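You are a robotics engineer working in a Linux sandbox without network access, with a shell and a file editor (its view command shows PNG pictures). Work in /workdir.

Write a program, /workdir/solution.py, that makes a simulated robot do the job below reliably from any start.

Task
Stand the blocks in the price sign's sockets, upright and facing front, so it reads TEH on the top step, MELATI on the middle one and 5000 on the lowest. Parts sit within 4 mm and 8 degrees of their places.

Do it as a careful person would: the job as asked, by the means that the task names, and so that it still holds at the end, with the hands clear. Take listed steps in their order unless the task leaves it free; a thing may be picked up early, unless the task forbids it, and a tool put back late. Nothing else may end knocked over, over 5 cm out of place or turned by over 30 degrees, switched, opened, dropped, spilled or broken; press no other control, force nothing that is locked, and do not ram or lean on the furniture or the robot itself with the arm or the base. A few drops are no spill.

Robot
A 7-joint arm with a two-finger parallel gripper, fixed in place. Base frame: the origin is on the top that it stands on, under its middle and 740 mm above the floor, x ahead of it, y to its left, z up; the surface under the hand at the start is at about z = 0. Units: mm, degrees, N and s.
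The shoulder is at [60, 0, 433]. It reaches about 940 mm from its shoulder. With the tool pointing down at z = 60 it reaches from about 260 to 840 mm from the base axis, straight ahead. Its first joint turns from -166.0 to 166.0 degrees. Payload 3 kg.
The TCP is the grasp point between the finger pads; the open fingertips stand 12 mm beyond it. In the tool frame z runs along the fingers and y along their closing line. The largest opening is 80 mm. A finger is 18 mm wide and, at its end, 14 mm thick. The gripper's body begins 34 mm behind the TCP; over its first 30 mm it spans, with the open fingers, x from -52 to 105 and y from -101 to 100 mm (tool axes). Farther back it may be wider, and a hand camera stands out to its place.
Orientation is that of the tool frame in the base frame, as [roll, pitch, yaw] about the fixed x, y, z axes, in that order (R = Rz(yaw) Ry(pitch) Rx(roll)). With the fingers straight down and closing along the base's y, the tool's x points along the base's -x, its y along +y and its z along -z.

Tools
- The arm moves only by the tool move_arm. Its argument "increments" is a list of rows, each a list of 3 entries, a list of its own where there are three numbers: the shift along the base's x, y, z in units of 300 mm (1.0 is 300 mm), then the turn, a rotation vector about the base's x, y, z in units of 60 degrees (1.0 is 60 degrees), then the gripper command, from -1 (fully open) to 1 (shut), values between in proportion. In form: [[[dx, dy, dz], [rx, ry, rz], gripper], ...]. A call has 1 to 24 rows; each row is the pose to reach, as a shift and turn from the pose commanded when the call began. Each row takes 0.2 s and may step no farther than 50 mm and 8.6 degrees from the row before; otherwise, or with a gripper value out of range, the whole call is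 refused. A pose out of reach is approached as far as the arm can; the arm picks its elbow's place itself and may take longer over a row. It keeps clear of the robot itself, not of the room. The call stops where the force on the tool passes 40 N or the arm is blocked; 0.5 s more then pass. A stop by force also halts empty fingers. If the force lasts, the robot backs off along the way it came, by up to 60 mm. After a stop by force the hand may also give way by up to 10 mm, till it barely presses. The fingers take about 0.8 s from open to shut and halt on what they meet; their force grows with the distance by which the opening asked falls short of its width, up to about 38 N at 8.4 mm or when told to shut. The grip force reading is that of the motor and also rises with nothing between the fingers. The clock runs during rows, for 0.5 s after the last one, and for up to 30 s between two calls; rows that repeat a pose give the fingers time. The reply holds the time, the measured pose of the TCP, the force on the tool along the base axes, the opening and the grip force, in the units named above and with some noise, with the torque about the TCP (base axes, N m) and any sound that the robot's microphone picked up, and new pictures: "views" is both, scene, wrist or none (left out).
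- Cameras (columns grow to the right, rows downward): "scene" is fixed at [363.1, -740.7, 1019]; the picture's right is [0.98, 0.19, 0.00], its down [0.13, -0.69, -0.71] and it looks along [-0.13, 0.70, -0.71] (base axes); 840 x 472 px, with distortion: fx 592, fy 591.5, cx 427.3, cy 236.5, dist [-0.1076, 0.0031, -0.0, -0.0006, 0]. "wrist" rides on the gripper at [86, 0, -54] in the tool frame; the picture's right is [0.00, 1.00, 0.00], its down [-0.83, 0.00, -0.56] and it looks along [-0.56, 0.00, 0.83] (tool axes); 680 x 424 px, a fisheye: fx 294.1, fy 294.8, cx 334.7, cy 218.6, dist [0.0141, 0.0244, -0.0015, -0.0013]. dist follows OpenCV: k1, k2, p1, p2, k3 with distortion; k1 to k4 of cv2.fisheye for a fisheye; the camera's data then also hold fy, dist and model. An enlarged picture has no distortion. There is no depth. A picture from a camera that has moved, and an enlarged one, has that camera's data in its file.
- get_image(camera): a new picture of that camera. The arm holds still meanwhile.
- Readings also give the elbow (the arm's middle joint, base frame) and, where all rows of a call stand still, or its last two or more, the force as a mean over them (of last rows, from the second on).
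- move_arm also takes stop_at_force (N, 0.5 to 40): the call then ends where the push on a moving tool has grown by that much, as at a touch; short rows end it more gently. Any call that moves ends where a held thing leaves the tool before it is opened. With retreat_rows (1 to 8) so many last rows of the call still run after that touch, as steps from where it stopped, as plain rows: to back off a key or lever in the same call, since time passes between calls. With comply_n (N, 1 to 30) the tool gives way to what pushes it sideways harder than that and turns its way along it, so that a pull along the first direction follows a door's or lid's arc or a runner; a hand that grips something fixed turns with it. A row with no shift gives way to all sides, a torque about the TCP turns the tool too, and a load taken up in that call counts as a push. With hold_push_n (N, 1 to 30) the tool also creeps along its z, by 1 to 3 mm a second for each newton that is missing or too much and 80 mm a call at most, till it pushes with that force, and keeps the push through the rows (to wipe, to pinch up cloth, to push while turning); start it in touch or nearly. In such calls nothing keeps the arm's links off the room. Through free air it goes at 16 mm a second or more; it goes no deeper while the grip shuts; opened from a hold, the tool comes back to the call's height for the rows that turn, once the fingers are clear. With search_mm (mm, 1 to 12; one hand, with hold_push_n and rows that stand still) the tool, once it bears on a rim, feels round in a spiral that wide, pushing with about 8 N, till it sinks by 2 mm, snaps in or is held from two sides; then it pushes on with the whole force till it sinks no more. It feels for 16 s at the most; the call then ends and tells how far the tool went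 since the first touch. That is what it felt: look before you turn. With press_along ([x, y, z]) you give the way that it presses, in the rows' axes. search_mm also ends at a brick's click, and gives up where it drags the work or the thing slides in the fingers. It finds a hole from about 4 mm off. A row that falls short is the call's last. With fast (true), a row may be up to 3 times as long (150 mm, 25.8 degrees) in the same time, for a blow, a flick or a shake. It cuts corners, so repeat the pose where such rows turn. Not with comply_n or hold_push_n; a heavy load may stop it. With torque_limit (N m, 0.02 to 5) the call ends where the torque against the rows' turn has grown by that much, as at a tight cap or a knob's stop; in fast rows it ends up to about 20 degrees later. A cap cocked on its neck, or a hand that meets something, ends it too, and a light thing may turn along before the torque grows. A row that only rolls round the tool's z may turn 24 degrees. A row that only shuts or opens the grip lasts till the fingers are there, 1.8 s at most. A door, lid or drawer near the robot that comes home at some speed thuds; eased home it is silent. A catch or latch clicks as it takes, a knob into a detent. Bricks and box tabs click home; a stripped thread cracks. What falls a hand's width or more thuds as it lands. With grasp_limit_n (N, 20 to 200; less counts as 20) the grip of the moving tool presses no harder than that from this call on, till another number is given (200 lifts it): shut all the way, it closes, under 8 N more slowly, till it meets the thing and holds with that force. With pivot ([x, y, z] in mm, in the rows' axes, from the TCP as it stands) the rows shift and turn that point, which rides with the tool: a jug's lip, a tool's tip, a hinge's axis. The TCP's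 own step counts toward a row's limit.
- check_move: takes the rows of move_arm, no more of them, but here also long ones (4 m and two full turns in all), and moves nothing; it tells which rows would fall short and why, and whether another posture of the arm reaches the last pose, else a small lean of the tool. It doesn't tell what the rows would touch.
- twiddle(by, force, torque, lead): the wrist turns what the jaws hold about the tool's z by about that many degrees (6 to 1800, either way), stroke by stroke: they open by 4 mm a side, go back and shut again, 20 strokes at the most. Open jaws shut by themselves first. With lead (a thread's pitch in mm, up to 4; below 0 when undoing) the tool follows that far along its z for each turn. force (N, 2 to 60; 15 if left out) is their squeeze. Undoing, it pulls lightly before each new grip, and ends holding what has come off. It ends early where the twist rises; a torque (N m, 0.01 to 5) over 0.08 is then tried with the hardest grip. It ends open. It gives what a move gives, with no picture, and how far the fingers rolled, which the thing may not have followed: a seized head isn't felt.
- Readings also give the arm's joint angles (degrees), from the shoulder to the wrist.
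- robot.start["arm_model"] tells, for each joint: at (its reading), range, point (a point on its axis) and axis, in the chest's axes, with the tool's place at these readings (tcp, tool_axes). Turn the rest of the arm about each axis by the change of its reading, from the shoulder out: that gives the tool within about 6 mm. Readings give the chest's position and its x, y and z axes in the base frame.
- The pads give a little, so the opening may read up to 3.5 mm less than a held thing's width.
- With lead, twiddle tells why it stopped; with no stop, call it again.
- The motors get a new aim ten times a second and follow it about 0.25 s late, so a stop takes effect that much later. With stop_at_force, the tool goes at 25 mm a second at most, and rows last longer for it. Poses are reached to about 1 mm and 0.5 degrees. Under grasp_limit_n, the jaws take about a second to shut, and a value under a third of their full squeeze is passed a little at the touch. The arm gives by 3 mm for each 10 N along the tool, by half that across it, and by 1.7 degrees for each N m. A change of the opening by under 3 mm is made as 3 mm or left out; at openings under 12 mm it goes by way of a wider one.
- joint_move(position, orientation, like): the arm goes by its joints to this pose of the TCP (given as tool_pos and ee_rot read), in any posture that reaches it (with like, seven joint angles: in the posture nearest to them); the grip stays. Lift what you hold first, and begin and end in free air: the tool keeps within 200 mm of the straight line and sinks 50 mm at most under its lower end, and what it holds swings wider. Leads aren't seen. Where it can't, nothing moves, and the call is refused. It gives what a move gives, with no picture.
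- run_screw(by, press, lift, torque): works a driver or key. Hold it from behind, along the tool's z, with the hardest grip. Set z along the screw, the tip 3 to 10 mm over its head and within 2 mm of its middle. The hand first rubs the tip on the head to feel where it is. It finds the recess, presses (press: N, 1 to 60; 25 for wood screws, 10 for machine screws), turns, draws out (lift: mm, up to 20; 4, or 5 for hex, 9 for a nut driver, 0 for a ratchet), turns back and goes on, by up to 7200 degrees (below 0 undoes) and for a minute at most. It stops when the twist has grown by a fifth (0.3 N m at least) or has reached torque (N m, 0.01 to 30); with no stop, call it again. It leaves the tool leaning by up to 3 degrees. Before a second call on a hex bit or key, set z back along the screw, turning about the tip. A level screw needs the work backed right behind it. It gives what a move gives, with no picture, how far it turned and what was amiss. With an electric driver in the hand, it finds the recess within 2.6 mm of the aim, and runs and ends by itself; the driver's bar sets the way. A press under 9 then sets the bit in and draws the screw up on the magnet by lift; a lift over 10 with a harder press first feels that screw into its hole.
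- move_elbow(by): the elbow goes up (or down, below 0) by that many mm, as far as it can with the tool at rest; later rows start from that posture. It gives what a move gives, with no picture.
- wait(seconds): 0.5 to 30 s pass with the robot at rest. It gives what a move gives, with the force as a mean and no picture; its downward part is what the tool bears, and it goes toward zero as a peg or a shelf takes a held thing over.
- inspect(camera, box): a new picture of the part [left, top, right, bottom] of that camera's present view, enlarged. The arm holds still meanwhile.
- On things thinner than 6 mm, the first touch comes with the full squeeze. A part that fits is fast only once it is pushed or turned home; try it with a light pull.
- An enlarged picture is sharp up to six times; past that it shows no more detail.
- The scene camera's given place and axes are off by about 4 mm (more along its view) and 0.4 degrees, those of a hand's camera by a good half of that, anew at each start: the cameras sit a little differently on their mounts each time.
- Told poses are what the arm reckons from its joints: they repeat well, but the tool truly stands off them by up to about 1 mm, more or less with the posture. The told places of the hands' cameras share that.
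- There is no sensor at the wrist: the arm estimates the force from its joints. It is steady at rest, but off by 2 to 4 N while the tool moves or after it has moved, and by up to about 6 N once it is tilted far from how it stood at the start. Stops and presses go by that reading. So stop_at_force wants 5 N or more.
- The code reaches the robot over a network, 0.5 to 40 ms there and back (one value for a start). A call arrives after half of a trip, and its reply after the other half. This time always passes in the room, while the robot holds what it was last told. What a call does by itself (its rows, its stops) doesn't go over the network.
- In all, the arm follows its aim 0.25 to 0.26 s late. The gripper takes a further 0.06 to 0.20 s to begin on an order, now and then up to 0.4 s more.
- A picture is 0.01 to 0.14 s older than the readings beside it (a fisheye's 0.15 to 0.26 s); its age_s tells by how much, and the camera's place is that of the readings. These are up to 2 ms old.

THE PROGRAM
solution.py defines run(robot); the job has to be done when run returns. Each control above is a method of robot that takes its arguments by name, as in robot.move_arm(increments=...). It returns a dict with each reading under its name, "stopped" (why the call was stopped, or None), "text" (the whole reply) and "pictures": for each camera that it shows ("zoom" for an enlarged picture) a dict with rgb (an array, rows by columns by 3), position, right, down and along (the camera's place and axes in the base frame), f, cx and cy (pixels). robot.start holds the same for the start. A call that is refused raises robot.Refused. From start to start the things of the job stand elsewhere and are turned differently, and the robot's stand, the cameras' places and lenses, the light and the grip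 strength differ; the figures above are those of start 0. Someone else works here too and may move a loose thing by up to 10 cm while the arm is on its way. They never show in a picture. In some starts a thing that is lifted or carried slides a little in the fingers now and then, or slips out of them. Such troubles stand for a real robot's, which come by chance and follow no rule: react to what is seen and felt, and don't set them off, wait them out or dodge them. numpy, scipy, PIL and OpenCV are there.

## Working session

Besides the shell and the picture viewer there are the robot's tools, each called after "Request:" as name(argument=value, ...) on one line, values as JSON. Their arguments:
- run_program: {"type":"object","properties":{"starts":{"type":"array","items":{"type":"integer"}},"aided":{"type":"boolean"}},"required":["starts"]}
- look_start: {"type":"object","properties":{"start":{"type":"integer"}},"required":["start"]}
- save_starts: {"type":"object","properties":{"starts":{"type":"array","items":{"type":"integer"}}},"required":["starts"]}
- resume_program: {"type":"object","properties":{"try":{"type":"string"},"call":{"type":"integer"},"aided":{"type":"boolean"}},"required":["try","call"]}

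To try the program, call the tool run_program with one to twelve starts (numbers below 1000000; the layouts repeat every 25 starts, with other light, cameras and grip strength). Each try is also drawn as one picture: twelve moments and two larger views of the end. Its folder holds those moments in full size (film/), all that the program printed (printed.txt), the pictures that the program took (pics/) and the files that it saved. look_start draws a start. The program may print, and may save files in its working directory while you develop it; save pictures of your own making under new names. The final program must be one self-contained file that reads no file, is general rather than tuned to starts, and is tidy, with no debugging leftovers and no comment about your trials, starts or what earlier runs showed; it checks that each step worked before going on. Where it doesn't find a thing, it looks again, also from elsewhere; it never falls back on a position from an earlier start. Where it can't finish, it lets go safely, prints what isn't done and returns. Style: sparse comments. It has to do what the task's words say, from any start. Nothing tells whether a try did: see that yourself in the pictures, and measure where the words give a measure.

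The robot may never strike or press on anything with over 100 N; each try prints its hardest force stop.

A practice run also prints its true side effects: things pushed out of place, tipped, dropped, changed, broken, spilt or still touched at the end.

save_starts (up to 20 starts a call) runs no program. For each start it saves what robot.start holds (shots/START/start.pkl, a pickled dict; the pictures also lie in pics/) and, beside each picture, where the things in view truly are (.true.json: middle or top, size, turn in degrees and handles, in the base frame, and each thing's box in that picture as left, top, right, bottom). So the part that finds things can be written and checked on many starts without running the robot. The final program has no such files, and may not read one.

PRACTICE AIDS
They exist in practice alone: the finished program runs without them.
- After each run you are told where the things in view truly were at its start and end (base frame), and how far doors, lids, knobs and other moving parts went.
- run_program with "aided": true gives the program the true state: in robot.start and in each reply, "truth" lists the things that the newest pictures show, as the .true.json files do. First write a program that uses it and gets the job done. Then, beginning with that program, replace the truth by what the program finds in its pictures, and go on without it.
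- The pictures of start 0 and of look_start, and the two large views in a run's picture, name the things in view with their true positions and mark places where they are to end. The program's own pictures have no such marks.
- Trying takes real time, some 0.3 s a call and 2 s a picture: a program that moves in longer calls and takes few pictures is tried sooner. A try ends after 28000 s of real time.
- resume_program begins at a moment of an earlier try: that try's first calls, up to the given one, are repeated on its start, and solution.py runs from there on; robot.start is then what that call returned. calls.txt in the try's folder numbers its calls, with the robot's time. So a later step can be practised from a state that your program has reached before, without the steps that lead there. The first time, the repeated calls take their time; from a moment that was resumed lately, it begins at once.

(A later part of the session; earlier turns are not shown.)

```bash
cd /workdir; cat parts/e_arm.py parts/f_plan.py
```

```text
# ---------------------------------------------------------------- moving, gripping and looking

LEVEL = 155.0  # the hand travels above this, clear of anything that may stand or be put on the table
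EVERYTHING = box([-2000, -2000, 0], [2000, 2000, LEVEL - 15])
TOUCH = 9.0


def closing_axis(in_hand):
    return np.abs(in_hand[1, :3]).argmax()


def squared(in_hand):
    """The pose that a block takes between shut jaws."""
    face = in_hand[:3, closing_axis(in_hand)]
    turn = np.degrees(np.cross(face * np.sign(face[1]), [0, 1, 0]))
    return nudged(in_hand, np.r_[0, -in_hand[1, 3], 0, turn])


class Arm:
    def __init__(self, robot):
        self.robot, self.state = robot, robot.start
        self.aim, self.opening = self.pose, OPEN
        self.held = self.in_hand = self.as_picked = self.perch = None
        picture = robot.start["pictures"]["wrist"]
        self.camera, self.reseat, self.tint = inv(self.pose) @ told_pose(picture), np.eye(4), table_tint(picture)

    @property
    def pose(self):
        return frame(Rotation.from_euler("xyz", self.state["ee_rot"], degrees=True).as_matrix(), self.state["tool_pos"])

    @property
    def joints(self):
        return np.array(self.state["joint angles"])

    def space(self, obstacles):
        return Space(obstacles, self.state["grip_width"], self.in_hand if self.held else None)

    def boxes(self):
        """Fingers, palm and what they hold."""
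        parts = hand_boxes(self.state["grip_width"])[:5] + ([(self.in_hand, BLOCK)] if self.held else [])
        return [(self.pose @ T, half) for T, half in parts]

    def grips(self, in_hand):
        return abs(self.state["grip_width"] + 0.5 - 2 * BLOCK[closing_axis(in_hand)]) < 3.5

    def took(self, reply, aim):
        """Takes in the reply to a move, and tells whether the hand got where it should."""
        self.state = reply
        arrived = not reply["stopped"] and (np.abs(difference(self.pose, aim)) < 7).all()
        self.aim = aim if arrived else self.pose
        if self.held and not self.grips(self.in_hand):
            self.held = None
            raise Trouble("the block has slipped out of the fingers")
        return arrived

    def rows(self, change, shares, **options):
        increments = [[(change[:3] * share / 300).tolist(), (change[3:] * share / 60).tolist(), 1 - self.opening / 40]
                      for share in shares]
        return self.took(self.robot.move_arm(increments=increments, **options), nudged(self.aim, change))

    def line(self, T, step=25.0, **options):
        change = difference(T, self.aim)
        count = int(min(max(np.linalg.norm(change[:3]) / step, np.linalg.norm(change[3:]) / 6) + 1, 24))
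        return self.rows(change, np.arange(1, count + 1) / count, **options)

    def glide(self, T):
        """Goes straight through free air."""
        if not self.line(T):
            raise Trouble("the hand was held back")
        if distance(self.pose, T) > 2:
            self.aim = self.pose

    def feel_for_hole(self):
        self.rows(np.zeros(6), [0, 0], hold_push_n=8, search_mm=4, press_along=[0, 0, -1])
        self.aim = self.pose

    def grip(self, opening):
        if opening != self.opening:
            self.opening, self.held = opening, None
            self.rows(np.zeros(6), [0])

    def hop(self, q, splits=3):
        T, halfway = forward(q)[0], (self.joints + q) / 2
        try:
            reply = self.robot.joint_move(position=T[:3, 3].tolist(), like=q.tolist(), orientation=Rotation.from_matrix(
                T[:3, :3]).as_euler("xyz", degrees=True).tolist())
        except self.robot.Refused:
            if not splits:
                raise Trouble("the arm refuses the way") from None
            self.hop(halfway, splits - 1)
            return self.hop(q, splits - 1)
        if not self.took(reply, T):
            raise Trouble("the arm was stopped on its way")

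    def travel(self, q, room):
        way = self.space(room + [EVERYTHING]).route(self.joints, q)
        if way is None:
            raise Trouble("there is no clear way")
        for posture in way:
            self.hop(posture)

    def descend(self, T, force=TOUCH, step=25.0):
        """Feels its way down to T, and remembers the way back."""
        if self.perch is None:
            self.perch = self.aim
        return self.line(T, step, stop_at_force=force)

    def rise(self, way=UP):
        """Goes back up to the level of travel."""
        if self.perch is not None:
            self.glide(shifted(self.aim, way * max(self.perch[2, 3] - self.aim[2, 3], 0) / way[2]))
            self.perch = None

    def look(self, between_fingers=False):
        self.rows(np.zeros(6), [0], views="wrist")
        masked = self.boxes()[4:5] if between_fingers else self.boxes()
        return View(self.state["pictures"]["wrist"], self.reseat, self.tint, masked)

    def zoom(self, view, points):
        """An enlarged part of the view just taken, round these points."""
        pixels, size = view.project(points), np.array(view.rgb.shape[1::-1])
        half = np.clip(np.ptp(pixels, axis=0) / 2 + 10, 60, size / 2)
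        middle = np.clip((pixels.min(0) + pixels.max(0)) / 2, half, size - half)
        reply = self.robot.inspect(camera="wrist", box=np.r_[middle - half, middle + half].astype(int).tolist())
        return View(reply["pictures"]["zoom"], self.reseat, self.tint, self.boxes())

    def track_held(self, view, others):
        """Measures how the held block lies in the fingers; tells whether that is about as it was."""
        before = self.in_hand
        self.in_hand = inv(self.pose) @ find_held(view, self.pose @ self.as_picked, self.pose @ before,
                                                  closing_axis(before), self.held.material, others)
        return (np.abs(difference(self.in_hand, before)) < 3).all()


def find_held(view, picked, last_seen, axis, material, others):
    """Pose of a block between the jaws, where it may slide and turn; a change has to show clearly."""
    closing = np.eye(3)[axis]
    slide, turn = np.r_[1 - closing, 0, 0, 0], np.r_[0, 0, 0, closing]

    def score(T, width=0.6):
        swing = angle_between(T[..., :3, axis - 1], picked[:3, axis - 1])
        return (evidence([view], HELD_SHAPE, T, material, others, width).mean(-1)
                - 0.006 * distance(T, picked) - 0.003 * swing)

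    best = max((fit([view], HELD_SHAPE, T, material, others, [1.5, 1.5, 1.5, 0, 0, 0], (3, 2, 1.5, 1.2))
                for T in (picked, last_seen)), key=score)
    centred = shifted(picked, picked[:3, axis] * ((best - picked)[:3, 3] @ picked[:3, axis]))
    steps = np.random.default_rng(0).normal(size=(3000, 6)) * (7 * slide + 12 * turn)
    moved = anneal(score, centred @ nudged(np.eye(4), steps), 1.5 * slide + 3 * turn, 1.8)
    moved = fit([view], HELD_SHAPE, moved, material, others, 1.5 * slide + 3 * turn, (1.5, 1.2, 1.2))
    if score(moved) > max(score(best) + 0.12, 0.45):
        best = moved
    shifts = apply(best, CORNERS * BLOCK) - apply(picked, CORNERS * BLOCK)
    return best if (np.abs(shifts) > [1.8, 1.8, 3.8]).any() else picked


# ---------------------------------------------------------------- planning

def all_grasps():
    """Tool poses in a block's frame, with their closing axis, a number for their direction, and a cost."""
    offsets = [np.unique(np.r_[side, np.negative(side)]) for side in ((0, 6, 12), (0, 6.5, 9, 11), (0, 8, 15, 21, 24))]
    pad = np.array(list(itertools.product(np.linspace(-8, 8, 9), [0], np.linspace(-11, 11, 12))))
    grasps = []
    for number, (axis, side, angle) in enumerate(itertools.product(range(3), (1, -1), range(0, 360, 10))):
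        y, z = side * np.eye(3)[axis], rot(axis, angle)[:, axis - 1]
        places = np.array(list(itertools.product(*[[0] if i == axis else offsets[i] for i in range(3)])))
        poses = frame(np.array([np.cross(y, z), y, z]).T, places)
        hold = (np.abs(apply(poses, pad)) <= BLOCK).all(-1).mean(-1)
        cost = 50 * (1 - hold) + 0.7 * np.abs(places @ np.cross(y, z)) + 0.1 * (places @ z) + 15 * (axis != 1)
        grasps += [(T, axis, number, c) for T, c, h in zip(poses, cost, hold) if h > 0.3]
    return [np.array(column) for column in zip(*grasps)]


GRASPS, GRASP_AXES, GRASP_DIRECTIONS, GRASP_COSTS = all_grasps()
PLAYS = {16.0: 0, 7.0: 25}  # how much wider than the block the jaws open, and its cost
RELEASE = 8.0
SHORT = 5.0  # where the palm has no room, a block is let go this much short of the socket's floor
RESTS = np.array([np.eye(3), rot(1, 90), rot(1, -90), rot(0, 90), rot(0, -90), rot(0, 180)])


def way_up(tool):
    """The steepest direction in which open jaws leave a block without touching it."""
    return unit(UP - tool[..., :3, 1] * tool[..., 2:3, 1])


def perch_over(tool, in_hand, way):
    """The pose from which the hand comes down to this one, with itself and the block above LEVEL."""
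    parts, halves = stack(hand_boxes(OPEN) + [(in_hand, BLOCK)])
    lowest = apply(tool @ parts, CORNERS * halves[:, None])[..., 2].min()
    return shifted(tool, way * max(LEVEL - lowest, 30) / way[2])


def slant_cost(tools):
    tilt = angle_between(tools[..., :3, 2], -UP)
    return np.where((tilt < 72) & (np.abs(tools[..., 2, 1]) < 0.65), 0.7 * tilt, np.inf)


def turns_needed(T, block):
    """How often a block at T has to be tipped over till it stands the right way up."""
    upward = T[2, 2] if block.glyph else abs(T[2, 2])
    return 0 if upward > 0.8 else 2 if upward < -0.8 else 1


class Planner:
    """Chooses grasps and places for one block in the scene as it is now."""

    def __init__(self, scene, block, joints, failures):
        self.scene, self.block, self.joints, self.failures = scene, block, joints, failures
        self.obstacles = scene.obstacles(block)
        self.known = {}

    def clearance_cost(self, tools, ways, axes, play, extra=()):
        gap = np.where(np.isfinite(slant_cost(tools)), Space.FAR, -1)
        for axis, height in itertools.product(np.unique(axes), (0, 12, 28, 50, 85)):
            chosen = (axes == axis) & (gap > 1.5)
            space = Space(self.obstacles + list(extra), 2 * BLOCK[axis] + play)
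            gap[chosen] = np.minimum(gap[chosen], space.hand_gap(shifted(tools[chosen], height * ways[chosen])))
        cost = slant_cost(tools) + 8 * np.maximum(5.5 - gap, 0)
        for failure in self.failures:
            cost += 40 * ((distance(tools, failure) < 30) & (np.abs(tools - failure)[:, :3, :3].max((1, 2)) < 0.25))
        return np.where(gap > 1.5, cost, np.inf)

    def reach(self, tool, in_hand, way, near):
        """Cost and joint angles of the perch from which the arm gets down to this pose."""
        perch = perch_over(tool, in_hand, way)
        effort, q = Space(self.obstacles, 40).posture([perch, (perch + tool) / 2, tool], near)
        return 0.4 * effort, q

    def pick_costs(self, source, grasps, axes):
        tools = source @ grasps
        return [penalty + self.clearance_cost(tools, way_up(tools), axes, play, [(source, BLOCK)])
                for play, penalty in PLAYS.items()]

    def place_costs(self, target, grasps, axes):
        ways, in_socket = np.tile(UP, (len(grasps), 1)), target[2, 3] > BLOCK[2] + 1
        return [6 * short + self.clearance_cost(shifted(target @ grasps, short * UP), ways, axes, RELEASE)
                for short in (0, SHORT * in_socket)]

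    def cached(self, costs, pose, chosen):
        known = self.known.setdefault((costs, pose.tobytes()), np.full((2, len(GRASPS)), np.nan))
        new = chosen[np.isnan(known[0, chosen])]
        known[:, new] = costs(pose, GRASPS[new], GRASP_AXES[new])
        return known

    def carries(self, source, target):
        """Yields cost, grasp, play and perch for each direction of grasp that takes the block from source to target."""
        rough = GRASP_COSTS + slant_cost(source @ GRASPS) + slant_cost(target @ GRASPS)
        order = np.argsort(rough)[:np.isfinite(rough).sum()]
        done = set()
        for chunk in np.array_split(order, len(order) // 400 + 1):
            placing = self.cached(self.place_costs, target, chunk).min(0)
            chunk = chunk[np.isfinite(placing[chunk])]
            picking = self.cached(self.pick_costs, source, chunk)
            for cost, i in sorted(zip((GRASP_COSTS + placing + picking.min(0))[chunk], chunk)):
                if np.isfinite(cost) and GRASP_DIRECTIONS[i] not in done:
                    done.add(GRASP_DIRECTIONS[i])
                    G = GRASPS[i]
                    pick, q = self.reach(source @ G, inv(G), way_up(source @ G), self.joints)
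                    place = np.inf if q is None else self.reach(target @ G, inv(G), UP, q)[0]
                    if np.isfinite(place):
                        yield cost + pick + place, G, list(PLAYS)[picking[:, i].argmin()], q

    def carry(self, source, target, choices=8):
        return min(itertools.islice(self.carries(source, target), choices), key=lambda plan: plan[0], default=None)

    def is_tight(self, target):
        """Whether a block can't be put here by its front and back, so that its neighbours have to wait."""
        by_faces = np.nonzero((GRASP_AXES == 1) & (slant_cost(target @ GRASPS) < 25))[0]
        costs = (GRASP_COSTS + self.cached(self.place_costs, target, by_faces).min(0))[by_faces]
        return all(self.reach(target @ G, inv(G), UP, self.joints)[1] is None
                   for G in GRASPS[by_faces[np.argsort(costs)[:np.isfinite(costs).sum()]]])

    def spots(self):
        """A few bare places on the table with room for the hand round them."""
        cells = GRID[::4, ::4][cv2.erode(self.scene.bare.astype(np.uint8), disc(6))[::4, ::4] > 0]
        room = point_gap(cells[:, None] + 10 * UP, *stack([part for part in self.obstacles if part is not TABLE])).min(1)
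        cost = (0.3 * np.abs(np.linalg.norm((cells - SHOULDER)[:, :2], axis=1) - 480) + 0.6 * np.maximum(170 - room, 0)
                + 0.1 * np.linalg.norm(cells - self.scene.stand[:3, 3], axis=1) + 0.5 * np.maximum(60 - cells[:, 0], 0))
        cost[(room < 55) | (self.scene.inside(cells) < 70)] = np.inf
        spots = []
        while len(spots) < 3 and np.isfinite(cost).any():
            spots.append(cells[cost.argmin()])
            cost[np.linalg.norm(cells - spots[-1], axis=1) < 130] = np.inf
        return spots

    def rests(self, source, turns):
        """Poses on the table that leave this many tips to do, the least turned from source first."""
        poses = []
        for spot in self.spots():
            swing = rot(2, heading(spot - SHOULDER) - heading(source[:3, 3] - SHOULDER)) @ source[:3, :3]
            here = [frame(rot(2, yaw) @ R, spot + UP * (np.abs(R[2]) @ BLOCK)) for R in RESTS for yaw in range(0, 360, 45)]
            poses += sorted((T for T in here if turns_needed(T, self.block) == turns),
                            key=lambda T: -(T[:3, :3] * swing).sum())
        return poses

    def leads_on(self, rest, seats):
        """Whether the block can be taken from this rest to a socket, or to a rest that is nearer to that."""
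        turns = turns_needed(rest, self.block)
        targets = self.rests(rest, turns - 1)[:8] if turns else seats
        return not targets or any(self.carry(rest, T, 1) for T in targets)

    def by_way_of_table(self, seats):
        """The carry to a place on the table from which the block gets farther, and that place."""
        source = self.block.pose
        for turns in range(turns_needed(source, self.block) + 1):
            for rest in self.rests(source, turns):
                if self.carry(source, rest, 1) and self.leads_on(rest, seats):
                    return self.carry(source, rest), rest
        return None, None

    def put(self, in_hand, targets):
        """The first of these places that the block can go to as it is held, and the perch over it."""
        for target in targets:
            if np.isfinite(self.place_costs(target, inv(in_hand)[None], closing_axis(in_hand)[None])).any():
                q = self.reach(target @ inv(in_hand), in_hand, UP, self.joints)[1]
                if q is not None:
                    return target, q
        return None, None


def viewpoint(arm, scene, target, facings, eyes):
    """Joint angles for a picture of the target from about one of these directions, and away from these eyes."""
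    yaw, tilt, lean, bearing, span = np.array(list(itertools.product(
        range(0, 360, 15), range(-36, 40, 12), (-20, 0, 20), (-22, 0, 22), (240, 290, 350))), float).T
    R = pointing_down(yaw, tilt, lean)
    sight = (R @ arm.camera[:3, :3] @ rot(1, bearing) @ rot(0, 9))[:, :, 2]
    eye = target - sight * span[:, None]
    tools = frame(R, eye - R @ arm.camera[:3, 3])
    cost = (2 * np.min([angle_between(-sight, facing) for facing in facings], axis=0)
            + 0.3 * np.abs(tilt) + 0.6 * np.abs(lean) + 0.4 * np.abs(bearing) + 0.2 * np.abs(span - 270))
    cost += 80 * hidden(eye, target, [part for part in scene.solids() if point_gap(target, *part) > 3])
    for used in eyes:
        cost += 50 * (np.linalg.norm(eye - used, axis=1) < 90)
    order = np.argsort(cost)[:2500]
    space, best = arm.space(scene.room + [EVERYTHING]), (np.inf, None)
    for i in order[space.hand_gap(tools[order]) > 15]:
        if cost[i] + 30 > best[0]:
            break
        effort, q = space.posture([tools[i]], arm.joints)
        best = min(best, (cost[i] + 0.5 * effort, q), key=lambda option: option[0])
    return best[1]
```

```bash
cd /workdir; cat parts/g_job.py
```

```text
# ---------------------------------------------------------------- the job

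# Poses for pictures of the whole table: bearings, tilt, radius and height. Later ones serve when a thing isn't found.
OVERVIEWS = [((60, 0, -60), 15, 370, 430), ((80, 30, -25, -80), 30, 380, 400), ((70, 15, -35, -85), 5, 350, 450)]
MOUNT_DOUBT = np.array([2.5, 2.5, 2.5, 0.25, 0.25, 0.25])
OVER_SOCKET = SOCKET_DEPTH + 12.0
SEATING_FORCE = 18.0
SOCKET_ATTEMPTS = 4  # before a block is set down and gripped anew
MOST_TROUBLES = 20


class Job:
    def __init__(self, robot):
        self.robot, self.arm = robot, Arm(robot)
        self.scene, self.views = None, []
        self.failures = []  # tool poses at which something went wrong
        self.tight, self.given_up = [], set()
        self.surveys_in_vain = 0
        self.attempts = 0  # to get rid of the held block
        self.rest = None  # where the held block is to be set down, if not in a socket

    # ------------------------------------------------------------ looking

    def survey(self):
        """Finds everything anew."""
        arm = self.arm
        arm.rise()
        if not arm.held:
            arm.grip(OPEN)
        room = self.scene.room if self.scene else [PLATE, POLE, TABLE]
        bearings, tilt, radius, height = OVERVIEWS[self.surveys_in_vain % len(OVERVIEWS)]
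        self.views = []
        for bearing in bearings[::1 if arm.pose[1, 3] > 0 else -1]:
            T = frame(pointing_down(bearing, tilt), SHOULDER * [1, 1, 0] + rot(2, bearing) @ [radius, 0, height])
            q = arm.space(room).posture([T], arm.joints)[1]
            if q is not None:
                arm.travel(q, room)
                self.views.append(arm.look())
        overviews = list(self.views)
        self.scene = scene = Scene(overviews)
        self.measure_stand()
        scene.add_trays(self.views)
        self.examine(apply(scene.stand, CORNERS * [130, 80, 65] + 65 * UP))
        self.find_blocks(overviews)
        self.read_blocks()
        scene.add_clutter([view for view in self.views if view.lens is not None])
        self.find_tight_sockets()

    def look_at(self, target, facings):
        q = viewpoint(self.arm, self.scene, target, facings, [view.eye for view in self.views])
        if q is not None:
            self.arm.travel(q, self.scene.room)
            self.views.append(self.arm.look())
        return q is not None

    def measure_stand(self):
        """Looks at the stand from the side and the front; that also shows how the camera really sits on the hand."""
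        scene = self.scene
        x, y, _, centre = scene.stand[:3].T
        for facings in ([x + 2 * UP, -x + 2 * UP], [-y + 1.1 * UP]):
            self.look_at(centre + 65 * UP, facings)
        for view in self.views:
            view.pose = view.told
        scene.stand = fit(self.views, STAND_SHAPE, settle(self.views, STAND_SHAPE, scene.stand, "stand"), "stand", [],
                          [20, 20, 0, 0, 0, 10], (8, 6, 4, 3, 2, 2, 2), MOUNT_DOUBT)
        self.arm.reseat = inv(self.views[0].told) @ self.views[0].pose
        if min(evidence([view], STAND_SHAPE, scene.stand, "stand", [], 2)[:2].min() for view in self.views[-2:]) < SURE_OF_STAND:
            raise Trouble("the pictures of the stand don't agree")

    def examine(self, region):
        """Enlarges this region of the last picture, and further where a block's face is still too small to read."""
        scene, wide, zoomed = self.scene, self.views[-1], []
        while region is not None:
            view = self.arm.zoom(wide, region)
            scene.add_blocks(view, [earlier for earlier in self.views if earlier is not wide])
            for block in scene.blocks:
                block.read(view, scene.solids(block))
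            self.views.append(view)
            spots = [T[:3, 3] for block in scene.blocks if not block.glyph for T in block.fronts()
                     if front_detail(wide, T, scene.solids(block)) > 0.25]
            spots = [spot for spot in spots if all(np.linalg.norm(spot - seen) > 20 for seen in zoomed)]
            zoomed += spots[:1]
            region = spots[0] + 35 * CORNERS if spots else None

    def find_blocks(self, overviews):
        """Has a close look at each patch in a block's colour that is still unexplained."""
        scene, visited = self.scene, []
        while len(scene.blocks) + bool(self.arm.held) < len(SOCKETS) and len(visited) < 8:
            spots = [view.at_height(pixel, 35) for view in overviews for pixel, _ in scene.strays(view)]
            spots = [spot for spot in spots if sum(np.linalg.norm(spot - seen) < 45 for seen in visited) == 0]
            if not spots:
                return
            trays = [T for T in scene.trays if all(np.linalg.norm(T[:3, 3] + 35 * UP - seen) > 1 for seen in visited)
                     and any(point_gap(spot - 35 * UP, T, np.r_[TRAY, 1]) < 5 for spot in spots)]
            if trays:
                T = min(trays, key=lambda T: distance(T, self.arm.pose))
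                side = -T[:3, 1] * np.sign(T[:3, 1] @ (T[:3, 3] - SHOULDER))
                facing, half = side + 1.3 * UP, [135, 85, 35]
            else:
                T, half = frame(p=spots[0] - 35 * UP), [80, 80, 50]
                facing = -scene.stand[:3, 1] + 2 * UP
            visited.append(T[:3, 3] + 35 * UP)
            if self.look_at(visited[-1], [facing]):
                self.examine(apply(T, CORNERS * half + 35 * UP))

    def read_blocks(self):
        """Looks at each unread block from up to three sides, from the robot's first."""
        visited = []
        while True:
            options = []
            for block in self.scene.blocks:
                spot = block.pose[:3, 3]
                visits = sum(np.linalg.norm(spot - seen) < 15 for seen in visited)
                fronts = [-T[:3, 1] for T in block.fronts() if T[2, 1] < 0.35]
                fronts.sort(key=lambda front: front @ (spot - SHOULDER))
                if not block.glyph and fronts and visits < 3:
                    options.append((spot, fronts[visits % len(fronts)]))
            if not options:
                return
            spot, front = options[0]
            visited.append(spot)
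            if self.look_at(spot, [front + 0.9 * UP]):
                self.examine(spot + 45 * CORNERS)

    # ------------------------------------------------------------ handling

    def pick(self, block, plan):
        arm, scene = self.arm, self.scene
        _, grasp, play, q = plan
        arm.grip(2 * BLOCK[closing_axis(inv(grasp))] + play)
        self.failures.append(block.pose @ grasp)
        arm.travel(q, scene.room)
        if not scene.refit(block, [arm.look()]):
            raise Trouble("a block is no longer where it was")
        tool = block.pose @ grasp
        if not arm.descend(tool) or distance(arm.pose, tool) > 3:
            raise Trouble("the hand met something on its way to a block")
        opening, in_hand = arm.opening, squared(inv(arm.pose) @ block.pose)
        arm.grip(0)
        if not arm.grips(in_hand):
            arm.grip(opening)
            raise Trouble("the fingers missed a block")
        self.failures.pop()
        arm.held, arm.in_hand, arm.as_picked, self.attempts = block, in_hand, in_hand, 0
        scene.blocks.remove(block)
        arm.rise(way_up(tool))

    def insert(self, socket):
        """Lowers the held block into the socket and lets go, unless it has slid in the fingers."""
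        arm, scene = self.arm, self.scene

        def tool(height):
            return shifted(seat(scene.stand, socket) @ inv(arm.in_hand), height * UP)

        def height_left():
            return arm.pose[2, 3] - tool(0)[2, 3]

        for low in (False, True):  # the stand is measured best from above, the block against the stand
            if low and not arm.descend(tool(OVER_SOCKET)):
                raise Trouble("the block met something on its way to the socket")
            view = arm.look(between_fingers=True)
            unmoved = arm.track_held(view, scene.solids())
            scene.check_stand(view, arm.boxes(), adopt=not low)
            if not unmoved:
                return
        gaps = Space(scene.obstacles(), arm.state["grip_width"]).hand_gap(np.array([tool(0), tool(SHORT)]))
        short = gaps[0] < min(gaps[1] - 1, 3)
        arm.descend(tool(SOCKET_DEPTH + 5))
        arm.descend(tool(SHORT if short else -1.5), SEATING_FORCE, step=4)
        if (SHORT + 2 if short else 3.5) < height_left() < SOCKET_DEPTH + 4:
            arm.feel_for_hole()
        if height_left() > SHORT + 3:
            raise Trouble("the block doesn't go into its socket")
        self.let_go(seat(scene.stand, socket), press=height_left() > 2.5)

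    def let_go(self, target, press=False):
        """Opens, rises, and checks that the block stays at the target."""
        arm, block = self.arm, self.arm.held
        arm.grip(2 * BLOCK[closing_axis(arm.in_hand)] + RELEASE)
        block.pose = target
        self.scene.blocks.append(block)
        if press:
            self.press_home(target)
        arm.rise()
        if not self.scene.refit(block, [arm.look()]):
            raise Trouble("a block didn't stay where it was put")

    def press_home(self, target):
        """Presses on the block's top with the shut fingertips."""
        arm = self.arm
        tips = apply(frame(arm.aim[:3, :3]), CORNERS * [9, 0, 12])
        tip = tips[tips[:, 2] < tips[:, 2].min() + 1].mean(0)
        touching = frame(arm.aim[:3, :3], target[:3, 3] + BLOCK[2] * UP - tip)
        arm.glide(shifted(arm.aim, (touching[2, 3] + SHORT + 8 - arm.aim[2, 3]) * UP))
        arm.grip(0)
        arm.glide(shifted(touching, (SHORT + 8) * UP))
        arm.descend(shifted(touching, -1.5 * UP), step=4)

    def put(self):
        """Takes the held block to its socket if it can go there, or else to the table."""
        arm, scene, block = self.arm, self.scene, self.arm.held
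        self.attempts += 1
        planner = self.planner(block)
        sockets = self.sockets_for(block) if self.attempts <= SOCKET_ATTEMPTS else []
        seats = [seat(scene.stand, k) for k in sockets]
        rests = (T for turns in range(3) for T in planner.rests(arm.pose @ arm.in_hand, turns))
        target, q = planner.put(arm.in_hand, itertools.chain(seats if self.rest is None else [self.rest], rests))
        if target is None:
            raise Trouble("there is no place for the block as it is held")
        socket = next((k for k, T in zip(sockets, seats) if T is target), None)
        self.failures.append(target @ inv(arm.in_hand))
        arm.travel(q, scene.room)
        if socket is None:
            self.set_down(target)
        else:
            self.insert(socket)
        self.failures.pop()
        arm.rise()

    def set_down(self, target):
        """Sets the held block on the table, unless it has slid in the fingers; in the end, as it comes."""
        arm, insist = self.arm, self.attempts > SOCKET_ATTEMPTS + 1
        if not arm.track_held(arm.look(between_fingers=True), self.scene.solids()) and not insist:
            return
        tool = target @ inv(arm.in_hand)
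        if arm.descend(shifted(tool, 3 * UP)):
            arm.descend(shifted(tool, -6 * UP), force=6, step=2)
        if arm.pose[2, 3] > tool[2, 3] + (40 if insist else 7):
            raise Trouble("the block met something on its way to the table")
        self.let_go(target)
        self.views = [arm.look()]
        self.read_blocks()

    # ------------------------------------------------------------ choosing

    def planner(self, block):
        return Planner(self.scene, block, self.arm.joints, self.failures)

    def find_tight_sockets(self):
        planner = Planner(self.scene, None, self.arm.joints, [])
        planner.obstacles = self.scene.room + stand_boxes(self.scene.stand)
        self.tight = [k for k in self.unfilled() if planner.is_tight(seat(self.scene.stand, k))]

    def unfilled(self):
        filled = {self.scene.socket_of(block) for block in self.scene.blocks} if self.scene else set()
        return [k for k in range(len(SOCKETS)) if k not in filled]

    def due(self):
        """The empty sockets of the lowest unfinished step; the tight ones alone, if there are such."""
        sockets = [k for k in self.unfilled() if k not in self.given_up]
        sockets = [k for k in sockets if SOCKETS[k][1] == SOCKETS[sockets[0]][1]]
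        return [k for k in sockets if k in self.tight] or sockets

    def in_the_way(self, socket, without=None):
        T = seat(self.scene.stand, socket)
        return [block for block in self.scene.blocks if block is not without
                and min(gap_to(shifted(T, height * UP), [(block.pose, BLOCK)]) for height in (0, 50)) < 2.5]

    def sockets_for(self, block):
        return [k for k in self.due() if SOCKETS[k][0] == block.glyph and not self.in_the_way(k, block)]

    def fetch(self):
        """Picks up the block that helps most; tells whether there was one."""
        scene = self.scene
        loose = [block for block in scene.blocks if scene.socket_of(block) is None]
        for k in self.due():
            plans = [(plan, block) for block in loose if k in self.sockets_for(block)
                     for plan in [self.planner(block).carry(block.pose, seat(scene.stand, k))] if plan]
            if plans:
                plan, block = min(plans, key=lambda option: option[0][0])
                self.rest = None
                self.pick(block, plan)
                return True
        needed = [block for block in loose if self.sockets_for(block)]
        if not needed:
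            needed = [block for k in self.due() for block in loose
                      if not block.glyph and block.material == material_of(SOCKETS[k][0])]
        busy = [block.pose for block in needed] + [seat(scene.stand, k) for k in self.due()]
        near = [block for block in loose if block not in needed and scene.ground(block.pose[None, :3, 3])[0] > TRAY_FLOOR
                or block not in needed and any(distance(block.pose, other.pose) < 120 for other in needed)]
        for block in needed + sorted(near, key=lambda block: min(distance(block.pose, T) for T in busy)):
            seats = [seat(scene.stand, k) for k in self.sockets_for(block)]
            plan, self.rest = self.planner(block).by_way_of_table(seats)
            if plan:
                self.pick(block, plan)
                return True
        return False

    def work(self):
        """Goes on till a fresh survey shows nothing left that can be done."""
        stale, troubles = True, 0
        for _ in range(120):
            try:
                surveyed = stale
                if stale:
                    self.survey()
                    stale = False
                if self.arm.held:
                    self.put()
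                elif self.due() and self.fetch():
                    self.surveys_in_vain = 0
                elif not self.due() and surveyed:
                    return
                else:
                    stale = True
                    self.surveys_in_vain += surveyed
                    if self.surveys_in_vain >= len(OVERVIEWS):
                        self.given_up.update(self.due())
                        self.surveys_in_vain = 0
            except (Trouble, self.robot.Refused) as trouble:
                print(f"Looking again: {trouble}.")
                self.surveys_in_vain += stale
                stale, troubles = True, troubles + 1
                if troubles > MOST_TROUBLES:
                    return

    def finish(self):
        """Sets down what is still held, lifts the hand clear and tells what isn't done."""
        arm = self.arm
        try:
            arm.rise()
            if arm.held:
                planner = self.planner(arm.held)
                target, q = planner.put(arm.in_hand, [T for turns in range(3) for T in planner.rests(arm.pose, turns)])
                if q is not None:
                    arm.travel(q, self.scene.room)
                arm.descend(shifted(arm.aim, -arm.aim[2, 3] * UP))
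                arm.grip(arm.state["grip_width"] + RELEASE)
                arm.rise()
        except (Trouble, self.robot.Refused) as trouble:
            print(f"While clearing up: {trouble}.")
        missing = [f"{SOCKETS[k][0]} of {ROWS[SOCKETS[k][1]]}" for k in self.unfilled()]
        print("Not done: " + ", ".join(missing) + "." if missing else "The sign reads " + " ".join(ROWS[::-1]) + ".")


def run(robot):
    job = Job(robot)
    job.work()
    job.finish()
```

```bash
cd /workdir/dev; for f in p1.py p5.py trace.py log.py sum.py k3.py util.py; do echo "--- $f"; cat $f; done; ls ../runs | tail -8; ls ../shots | head -40
```

```text
--- p1.py
# offline planning of whole jobs on all layouts
import sys,time; sys.path.insert(0,'/workdir/dev')
from util import *
from truth import TRUTH
exec(source())
def P(t,z=0): return frame(rot(2,t['yaw']),[*t['centre'][:2],z])
def fake_scene(n):
    th=TRUTH[n]; sc=Scene.__new__(Scene); sc.stand=P(th['stepped sign stand']); sc.blocks=[]; sc.trays=[]
    for nm,rows in (('teal letter tray',('L0E ','5M0T')),('blue letter tray',(' TA0','HI E'))):
        sc.trays.append(P(th[nm])@frame(p=[0,2.5,0]))
        for j,w in enumerate(rows):
            for i,g in enumerate(w):
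                if g!=' ': b=Block(P(th[nm])@frame(p=[(i-1.5)*58,(j-.5)*85,31]),material_of(g)); b.glyph=g; sc.blocks.append(b)
    d=np.subtract(th['teal letter tray']['centre'],th['blue letter tray']['centre']); yaw=round(heading(d)/45)*45-90
    F=frame(rot(2,yaw)); te=(inv(F)@[*th['teal letter tray']['centre'],0,1])
    sc.room=[PLATE,POLE,TABLE,box([590,-1500,0],[2000,1500,1500],F)]
    C=F@frame(p=[te[0]-20,te[1]+265,0]); sc.clutter=[box([-95,-120,0],[95,120,70],C),box([-71,-90,70],[71,90,140],C)]
    sc.table=apply(F,np.array([[-150,te[1]-950,0],[590,te[1]-950,0],[590,te[1]+280,0],[-150,te[1]+280,0.]]))[:,:2]
    sc.bare=(sc.inside(GRID)>0)
    return sc
Q0=np.array([59.3,5,2,133,0,42,61.5])
class FakeArm:
    joints=Q0; held=None
    camera=frame(np.array([[0,1,0],[-.829,0,-.559],[-.559,0,.829]]).T,[86,0,-54])
    def space(s,o): return Space(o,80)
class FakeJob(Job):
    def __init__(s,sc): s.scene=sc; s.arm=FakeArm(); s.failures=[]; s.given_up=set(); s.rest=None; s.log=[]; s.bad=0; s.find_tight_sockets(); s.log.append(str(s.tight))
    def go(s,q,held=None):
        way=Space(s.scene.room+[EVERYTHING],32,held).route(s.arm.joints,q)
        if way is None: s.log.append('NOROUTE'); s.bad+=1
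        s.arm.joints=q
    def pick(s,block,plan):
        c,G,play,q=plan; s.go(q); s.scene.blocks.remove(block); T=block.pose@G
        ks=s.sockets_for(block); pl=s.planner(block)
        target,q2=pl.put(inv(G),[seat(s.scene.stand,k) for k in ks] if s.rest is None else [s.rest])
        s.go(q2,inv(G)); block.pose=target; s.scene.blocks.append(block); U=target@G
        ax='xyz'[closing_axis(inv(G))]; t=lambda T:round(np.degrees(np.arcsin(T[2,0])))
        s.log.append(block.glyph+('^' if np.argmin(pl.place_costs(target,G[None],closing_axis(inv(G))[None])) else '')+('' if s.rest is None else '>table%d'%turns_needed(target,block))+('' if ax=='y' and t(T)==0==t(U) and play>10 else '(%s %d/%d%s)'%(ax,t(T),t(U),'' if play>10 else 'n'))+('' if abs(G[2,3]-15)<1 else ':%d'%G[2,3]))
if __name__=='__main__':
  for n in map(int,sys.argv[1:]):
    j=FakeJob(fake_scene(n)); t0=time.time()
    while j.due() and len(j.log)<25 and j.fetch(): pass
    print(n,'left',j.unfilled(),'%.0fs'%(time.time()-t0),' '.join(j.log),flush=True)
--- p5.py
from p1 import *
def go(s,q,held=None):
    sp=Space(s.scene.room+[EVERYTHING],32,held); a=s.arm.joints
    way=sp.route(a,q)
    if way is None:
        ends=np.array([a,q]); print('NOROUTE',ends.round(),forward(ends)[0][:,:3,3].round(),forward(ends)[0][:,:3,2],sp.hand_gap(forward(ends)[0]),sp.arm_gap(ends)); 
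    else: s.log.append('%d'%len(way))
    s.arm.joints=q
FakeJob.go=go
for n in map(int,sys.argv[1:]):
    j=FakeJob(fake_scene(n)); t0=time.time()
    while j.due() and len(j.log)<80 and j.fetch(): pass
    print(n,'left',j.unfilled(),'%.0fs'%(time.time()-t0),' '.join(j.log),flush=True)
--- trace.py

# ---- development only: traces the job's steps
np.set_printoptions(precision=1, suppress=True, linewidth=200)
import builtins as _b
_tf = open('trace.txt', 'w', buffering=1)
def print(*a):
    _b.print(*a, file=_tf)
    if str(a[0]).startswith(('Looking', 'Not done', 'The sign', 'While', 'real')): _b.print(*a)
def _pose(T): return '%s y%.1f up%s' % (T[:3, 3].round(1), heading(T[:, 0]), T[:3, 2].round(2).tolist())
def _wrap(cls, name, before=None, after=None):
    f = getattr(cls, name)
    def g(s, *a, **k):
        if before: print('[%d] %s %s' % (LOG.n, name, before(s, *a, **k)))
        r = f(s, *a, **k)
        if after: print('[%d]   %s -> %s' % (LOG.n, name, after(s, r, *a, **k)))
        return r
    setattr(cls, name, g)
def _grasp(G): return 'xyz'[closing_axis(inv(G))] + ' %s' % G[:3, 3]
_wrap(Job, 'survey', lambda s: 't=%.0f' % s.arm.state['t'], lambda s, r: 'stand %s tight %s reseat %s trays %s clutter %s wall %s\n' % (_pose(s.scene.stand), s.tight, difference(s.arm.reseat, np.eye(4)).round(2).tolist(), [_pose(T) for T in s.scene.trays], [(T[:2, 3].round(), h[:2].round()) for T, h in s.scene.clutter[:1]], '%.0f y%.0f' % (point_gap(np.zeros(3), *s.scene.room[3]), heading(s.scene.room[3][0][:, 0]))) + '\n'.join('      %s %.2f %s k=%s' % (b.glyph, b.match, _pose(b.pose), s.scene.socket_of(b)) for b in s.scene.blocks))
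_wrap(Job, 'pick', lambda s, b, plan: 't=%.0f %s %s cost %.0f %s tilt %.0f play %d q %s rest %s' % (s.arm.state['t'], b.glyph, b.pose[:3, 3].round(), plan[0], _grasp(plan[1]), angle_between((b.pose @ plan[1])[:3, 2], -UP), plan[2], plan[3].round(), None if s.rest is None else _pose(s.rest)))
_wrap(Job, 'look_at', None, lambda s, r, t, f: '%s %s eye %s' % (r, t.round(), s.views[-1].eye.round()))
_f1 = Arm.track_held
def _th(s, view, others):
    r = _f1(s, view, others)
    print('[%d]   held %s vs picked %s ev %s' % (LOG.n, r, difference(s.in_hand, s.as_picked), evidence([view], BLOCK_SHAPE, s.pose @ s.in_hand, s.held.material, others, 1.4).round(2).tolist())); return r
Arm.track_held = _th
_f2 = Scene.check_stand
def _ts(s, view, others, adopt):
    a = s.stand
    try: _f2(s, view, others, adopt)
    finally: print('[%d]   stand %s ev %s' % (LOG.n, difference(s.stand, a)[[0, 1, 5]], evidence([view], STAND_SHAPE, s.stand, 'stand', others + [(b.pose, BLOCK) for b in s.blocks], 2).round(2).tolist()))
Scene.check_stand = _ts
MOST_TROUBLES = 7
_f3 = Scene.refit
def _rf(s, block, views):
    a = block.pose; r = _f3(s, block, views)
    if len(views) == 1 and views[0].lens is not None:
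        print('[%d]   refit %s %s %s ev %s' % (LOG.n, block.glyph, r, difference(block.pose, a), evidence(views, BLOCK_SHAPE, block.pose, block.material, s.blinds(block), 1.4).round(2).tolist()))
    return r
Scene.refit = _rf
_wrap(Job, 'let_go', lambda s, T, press=False: 'block off %s force %s press %s' % (difference(s.arm.pose @ s.arm.in_hand, T), s.arm.state['wrist_force'], press))
_wrap(Arm, 'feel_for_hole', lambda s: 'z %.1f' % s.pose[2, 3], lambda s, r: 'z %.1f' % s.pose[2, 3])
--- log.py

# ---- development only: records every call
import pickle as _pk, time as _tm
class _Log:
    def __init__(s, robot):
        s._r = robot; s.start = robot.start; s.Refused = robot.Refused; s.calls = [('start', {}, robot.start)]; s.n = 0
    def __getattr__(s, name):
        f = getattr(s._r, name)
        def call(**kw):
            s.n += 1
            try:
                r = f(**kw)
            except s.Refused as e:
                s.calls.append((name, kw, None)); print('   REFUSED', name, e); raise
            s.calls.append((name, kw, r))
            if r.get('stopped') or 'sound' in r['text']:
                print('   [%d] %s t=%s STOPPED: %s' % (s.n, name, r.get('t'), (r.get('stopped') or '')[:60]), [l for l in r['text'].split('\n') if 'sound' in l])
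            return r
        return call
_run = run
def run(robot):
    global LOG
    LOG = _Log(robot); t0 = _tm.time(); c0 = _tm.process_time()
    try:
        _run(LOG)
    finally:
        print('real %.0f s, cpu %.0f s' % (_tm.time() - t0, _tm.process_time() - c0))
        for _, _, r in LOG.calls:
            for p in (r or {}).get('pictures', {}).values():
                p['png'] = cv2.imencode('.png', p.pop('rgb'))[1]
        _pk.dump(LOG.calls, open('log.pkl', 'wb'))
--- sum.py
# sum.py RUN... : the unusual events in the traces
import sys,glob,re
for run in sys.argv[1:]:
  for d in sorted(glob.glob(f'/workdir/runs/{run}*')):
    L=open(d+'/trace.txt').read().split('\n'); print('=====',d.split('/')[-1],'refused',sum('REFUSED' in l for l in L),'looks',sum('look_at' in l for l in L),'surveys',sum('survey t=' in l for l in L))
    nums=lambda s:[abs(float(x)) for x in re.findall(r'-?\d+\.\d*',s)]
    lo=[1,1,1]; last=''
    for l in L:
        show=any(k in l for k in ('Looking','Not done','The sign','While','real','feel_for','press True','False [','held False','look_at -> False','None 0.76'))
        if ' pick ' in l: last=l; show='rest None' not in l
        if 'vs picked' in l and max(nums(l.split('vs picked')[1].split('ev')[0]))>.1: show=True
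        if ' refit ' in l and max(nums(l.split('ev')[0].split(None,4)[-1]))>3.5: show=True
        if 'survey ->' in l and 'tight []' not in l: print(l[:90])
        for i,k in enumerate((' refit ',' stand [',' held ')):
            if k in l and ' ev ' in l: lo[i]=min(lo[i],*nums(l.split(' ev ')[1])[:2 if i==1 else 3])
        if 'Looking' in l: print('   after',last[:110])
        if show: print(l[:175])
    print('least evidence refit/stand/held',lo)
--- k3.py
from util import *
exec(source('a','b'))
q=np.array([22,44,-42,108,24,99,-6.]); T,body,arm=forward(q[None]); print(T[0].round(2)); print(np.c_[arm[0],arm[0,:,0]+ARM_RADII].round())
H=stack(hand_boxes(30)); print(apply(T[0]@H[0],CORNERS*H[1][:,None]).max(1).round())
q=np.array([32,52,-52,102,28,111,-12.]); T,body,arm=forward(q[None]); print(T[0].round(2)); print(np.c_[arm[0],arm[0,:,0]+ARM_RADII].round())
EV=pickle.load(open('ev.pkl','rb'))
from scipy.optimize import minimize
def parts(e):
    T=forward(e[2][None])[0][0]; H=stack(hand_boxes(e[3])); return T@H[0],H[1]
S=[parts(e) for e in EV if e[4]]; R=[parts(e) for e in EV if not e[4] and np.hypot(e[5][0]-60,e[5][1])<260 and e[5][2]<260]
SA=np.array([s[0] for s in S]);SH=np.array([s[1] for s in S]);RA=np.array([s[0] for s in R]);RH=np.array([s[1] for s in R])
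def g(c,A,H): return point_gap(c,A,H).min(1)
best=[]
for cx in range(20,121,10):
  for cz in range(120,260,10):
    c=np.array([cx,0,cz]); s=g(c,SA,SH); r=g(c,RA,RH); best.append((s.max()-r.min(),s.std(),cx,cz,s.max(),s.min(),r.min()))
for b in sorted(best)[:6]: print(np.array(b))
--- util.py
import pickle, glob, sys, os
import numpy as np, cv2
np.set_printoptions(precision=2,suppress=True,linewidth=200)
def source(*names):
    fs=sorted(glob.glob('/workdir/parts/*.py'))
    return '\n'.join(open(f).read() for f in fs if not names or os.path.basename(f)[0] in names)
def loadlog(d):
    if not os.path.isdir(d): d=sorted(glob.glob(f'/workdir/runs/{d}*'))[0]
    L=pickle.load(open(d+'/log.pkl','rb'))
    for _,_,r in L:
        for p in r.get('pictures',{}).values(): p['rgb']=cv2.imdecode(p['png'],1)
    return L
def sheet(ims,n,f='/workdir/dev/t.png',scale=1):
    h=max(i.shape[0] for i in ims); w=max(i.shape[1] for i in ims)
    ims=[cv2.copyMakeBorder(i,0,h-i.shape[0],0,w-i.shape[1],0) for i in ims]
    while len(ims)%n: ims.append(ims[0]*0)
    a=np.vstack([np.hstack(ims[i:i+n]) for i in range(0,len(ims),n)])
    cv2.imwrite(f,cv2.resize(a,None,fx=scale,fy=scale,interpolation=cv2.INTER_AREA))
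016_start46
017_start23
018_start2
019_start52
020_start57
020_start59
020_start71
020_start73
0
1
10
11
12
13
14
15
16
17
18
19
2
20
21
22
23
24
25
26
3
4
5
50
6
7
8
9
```

```bash
cd /workdir; python3 dev/sum.py 020_start57; python3 dev/sum.py 020_start73 | cut -c1-200 | head -70
```

```text
===== 020_start57 refused 0 looks 48 surveys 8
   after [57] pick t=119 0 [261.  13.  29.] cost 147 y [ 6.  0. 24.] tilt 9 play 16 q [ -17.    2.    0.  161. -156.  -
Looking again: the hand met something on its way to a block.
[100]   held False vs picked [-3.   0.1 -2.2 -0.   9.9  0. ] ev [0.96, 0.96, 0.9]
[103]   held True vs picked [-3.2  0.2 -2.4 -0.   9.9  0. ] ev [0.9, 0.94, 0.51]
   after [125] pick t=251 0 [260.  13.  30.] cost 147 y [-6.  0. 24.] tilt 10 play 16 q [ 13.   2.  14. 163. 151. -21. 
Looking again: the hand met something on its way to a block.
   after [160] pick t=312 0 [259.  14.  31.] cost 148 y [ 6.  0. 24.] tilt 10 play 16 q [   3.    3.  -21.  161. -153. 
Looking again: the hand met something on its way to a block.
   after [195] pick t=374 0 [260.  13.  30.] cost 183 y [ 6.  0. 24.] tilt 9 play 16 q [   3.    3.  -20.  161. -155.  
Looking again: the hand met something on its way to a block.
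   after [230] pick t=438 0 [259.  14.  31.] cost 188 y [ 6.  0. 24.] tilt 10 play 16 q [   0.    3.  -18.  161. -153. 
Looking again: the hand met something on its way to a block.
   after [265] pick t=505 0 [260.  13.  29.] cost 189 y [-6.  0. 24.] tilt 10 play 16 q [ 17.   2.   9. 162. 153. -22. 
Looking again: the hand met something on its way to a block.
   after [301] pick t=570 0 [260.  14.  31.] cost 191 y [-6.  0. 24.] tilt 20 play 16 q [  24.    7.   16.  163.  136. 
Looking again: the hand met something on its way to a block.
   after [336] pick t=639 0 [260.  14.  30.] cost 225 y [ 6.  0. 24.] tilt 10 play 16 q [  -4.    3.  -13.  161. -155. 
Looking again: the hand met something on its way to a block.
Not done: 0 of 5000, M of MELATI, E of MELATI, L of MELATI, A of MELATI, T of MELATI, I of MELATI, T of TEH, E of TEH, H of TEH.
real 912 s, cpu 122 s
least evidence refit/stand/held [0.77, 0.77, 0.51]
===== 020_start73 refused 69 looks 36 surveys 9
[23]   survey -> stand [306.1 -97.6   0. ] y-90.8 up[-0.0, 0.0, 1.0] tight [0] reseat [1.8
   after [23] pick t=50 5 [355. 297.  31.] cost 146 x [ 0.  0. 24.] tilt 10 play 16 q [  36.    7.    8.  147.    9.   
Looking again: the stand is no longer where it was.
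[76]   survey -> stand [305.8 -97.5   0. ] y-90.8 up[-0.0, -0.0, 1.0] tight [0] reseat [2.
[83]   held False vs picked [-1.2 -0.1  1.1  0.  -4.2 -0. ] ev [0.93, 0.94, 0.84]
[91]   held False vs picked [  0.2   0.    5.    0.  -17.2  -0. ] ev [0.96, 0.93, 0.91]
[97]   held False vs picked [-1.7  0.1  1.1  0.  -4.1 -0. ] ev [1.0, 1.0, 1.0]
[103]   held False vs picked [  0.5   0.2   5.3   0.  -17.4  -0. ] ev [0.96, 0.93, 0.91]
[105]   held True vs picked [ -0.3   0.1   5.1   0.  -17.4  -0. ] ev [1.0, 0.92, 0.87]
[110]   refit 5 True [ 3.7 -0.  -0.   0.   0.   0.2] ev [0.97, 0.91, 0.9]
   after [111] pick t=186 5 [ 524. -140.   27.] cost 121 x [0. 0. 8.] tilt 10 play 16 q [-18.  18.   2. 133.  -5.  38. 
Looking again: the block met something on its way to the socket.
[166]   survey -> stand [305.6 -97.7   0. ] y-90.9 up[-0.0, -0.0, 1.0] tight [0] reseat [1
   after [111] pick t=186 5 [ 524. -140.   27.] cost 121 x [0. 0. 8.] tilt 10 play 16 q [-18.  18.   2. 133.  -5.  38. 
Looking again: the block met something on its way to the socket.
[209]   survey -> stand [306.2 -97.7   0. ] y-90.9 up[-0.0, -0.0, 1.0] tight [0] reseat [2
   after [111] pick t=186 5 [ 524. -140.   27.] cost 121 x [0. 0. 8.] tilt 10 play 16 q [-18.  18.   2. 133.  -5.  38. 
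Looking again: the block met something on its way to the socket.
[252]   survey -> stand [306.2 -97.6   0. ] y-90.8 up[-0.0, -0.0, 1.0] tight [0] reseat [1
   after [111] pick t=186 5 [ 524. -140.   27.] cost 121 x [0. 0. 8.] tilt 10 play 16 q [-18.  18.   2. 133.  -5.  38. 
Looking again: the block met something on its way to the socket.
[295]   survey -> stand [306.1 -97.8   0. ] y-90.8 up[-0.0, -0.0, 1.0] tight [0] reseat [1
   after [306] pick t=501 5 [ 521. -140.   27.] cost 159 x [ 0.  -6.5 15. ] tilt 30 play 16 q [-20.  24.  -1. 121.  14.
Looking again: the arm was stopped on its way.
[355]   survey -> stand [306.1 -97.9   0. ] y-90.9 up[-0.0, -0.0, 1.0] tight [0] reseat [1
[362] feel_for_hole z 64.6
[363]   feel_for_hole -> z 55.9
[386] let_go block off [ 0.1  0.4  2.6 -0.   0.  -0.2] force [-1.1, -0.6, 1.8] press True
   after [471] pick t=802 L [272. 292.  31.] cost 71 y [ 0.  0. 15.] tilt 0 play 16 q [ 62.   0.  -8. 163.   0.  17. -3
Looking again: the block has slipped out of the fingers.
The sign reads TEH MELATI 5000.
real 2058 s, cpu 176 s
least evidence refit/stand/held [0.73, 0.29, 0.31]
```

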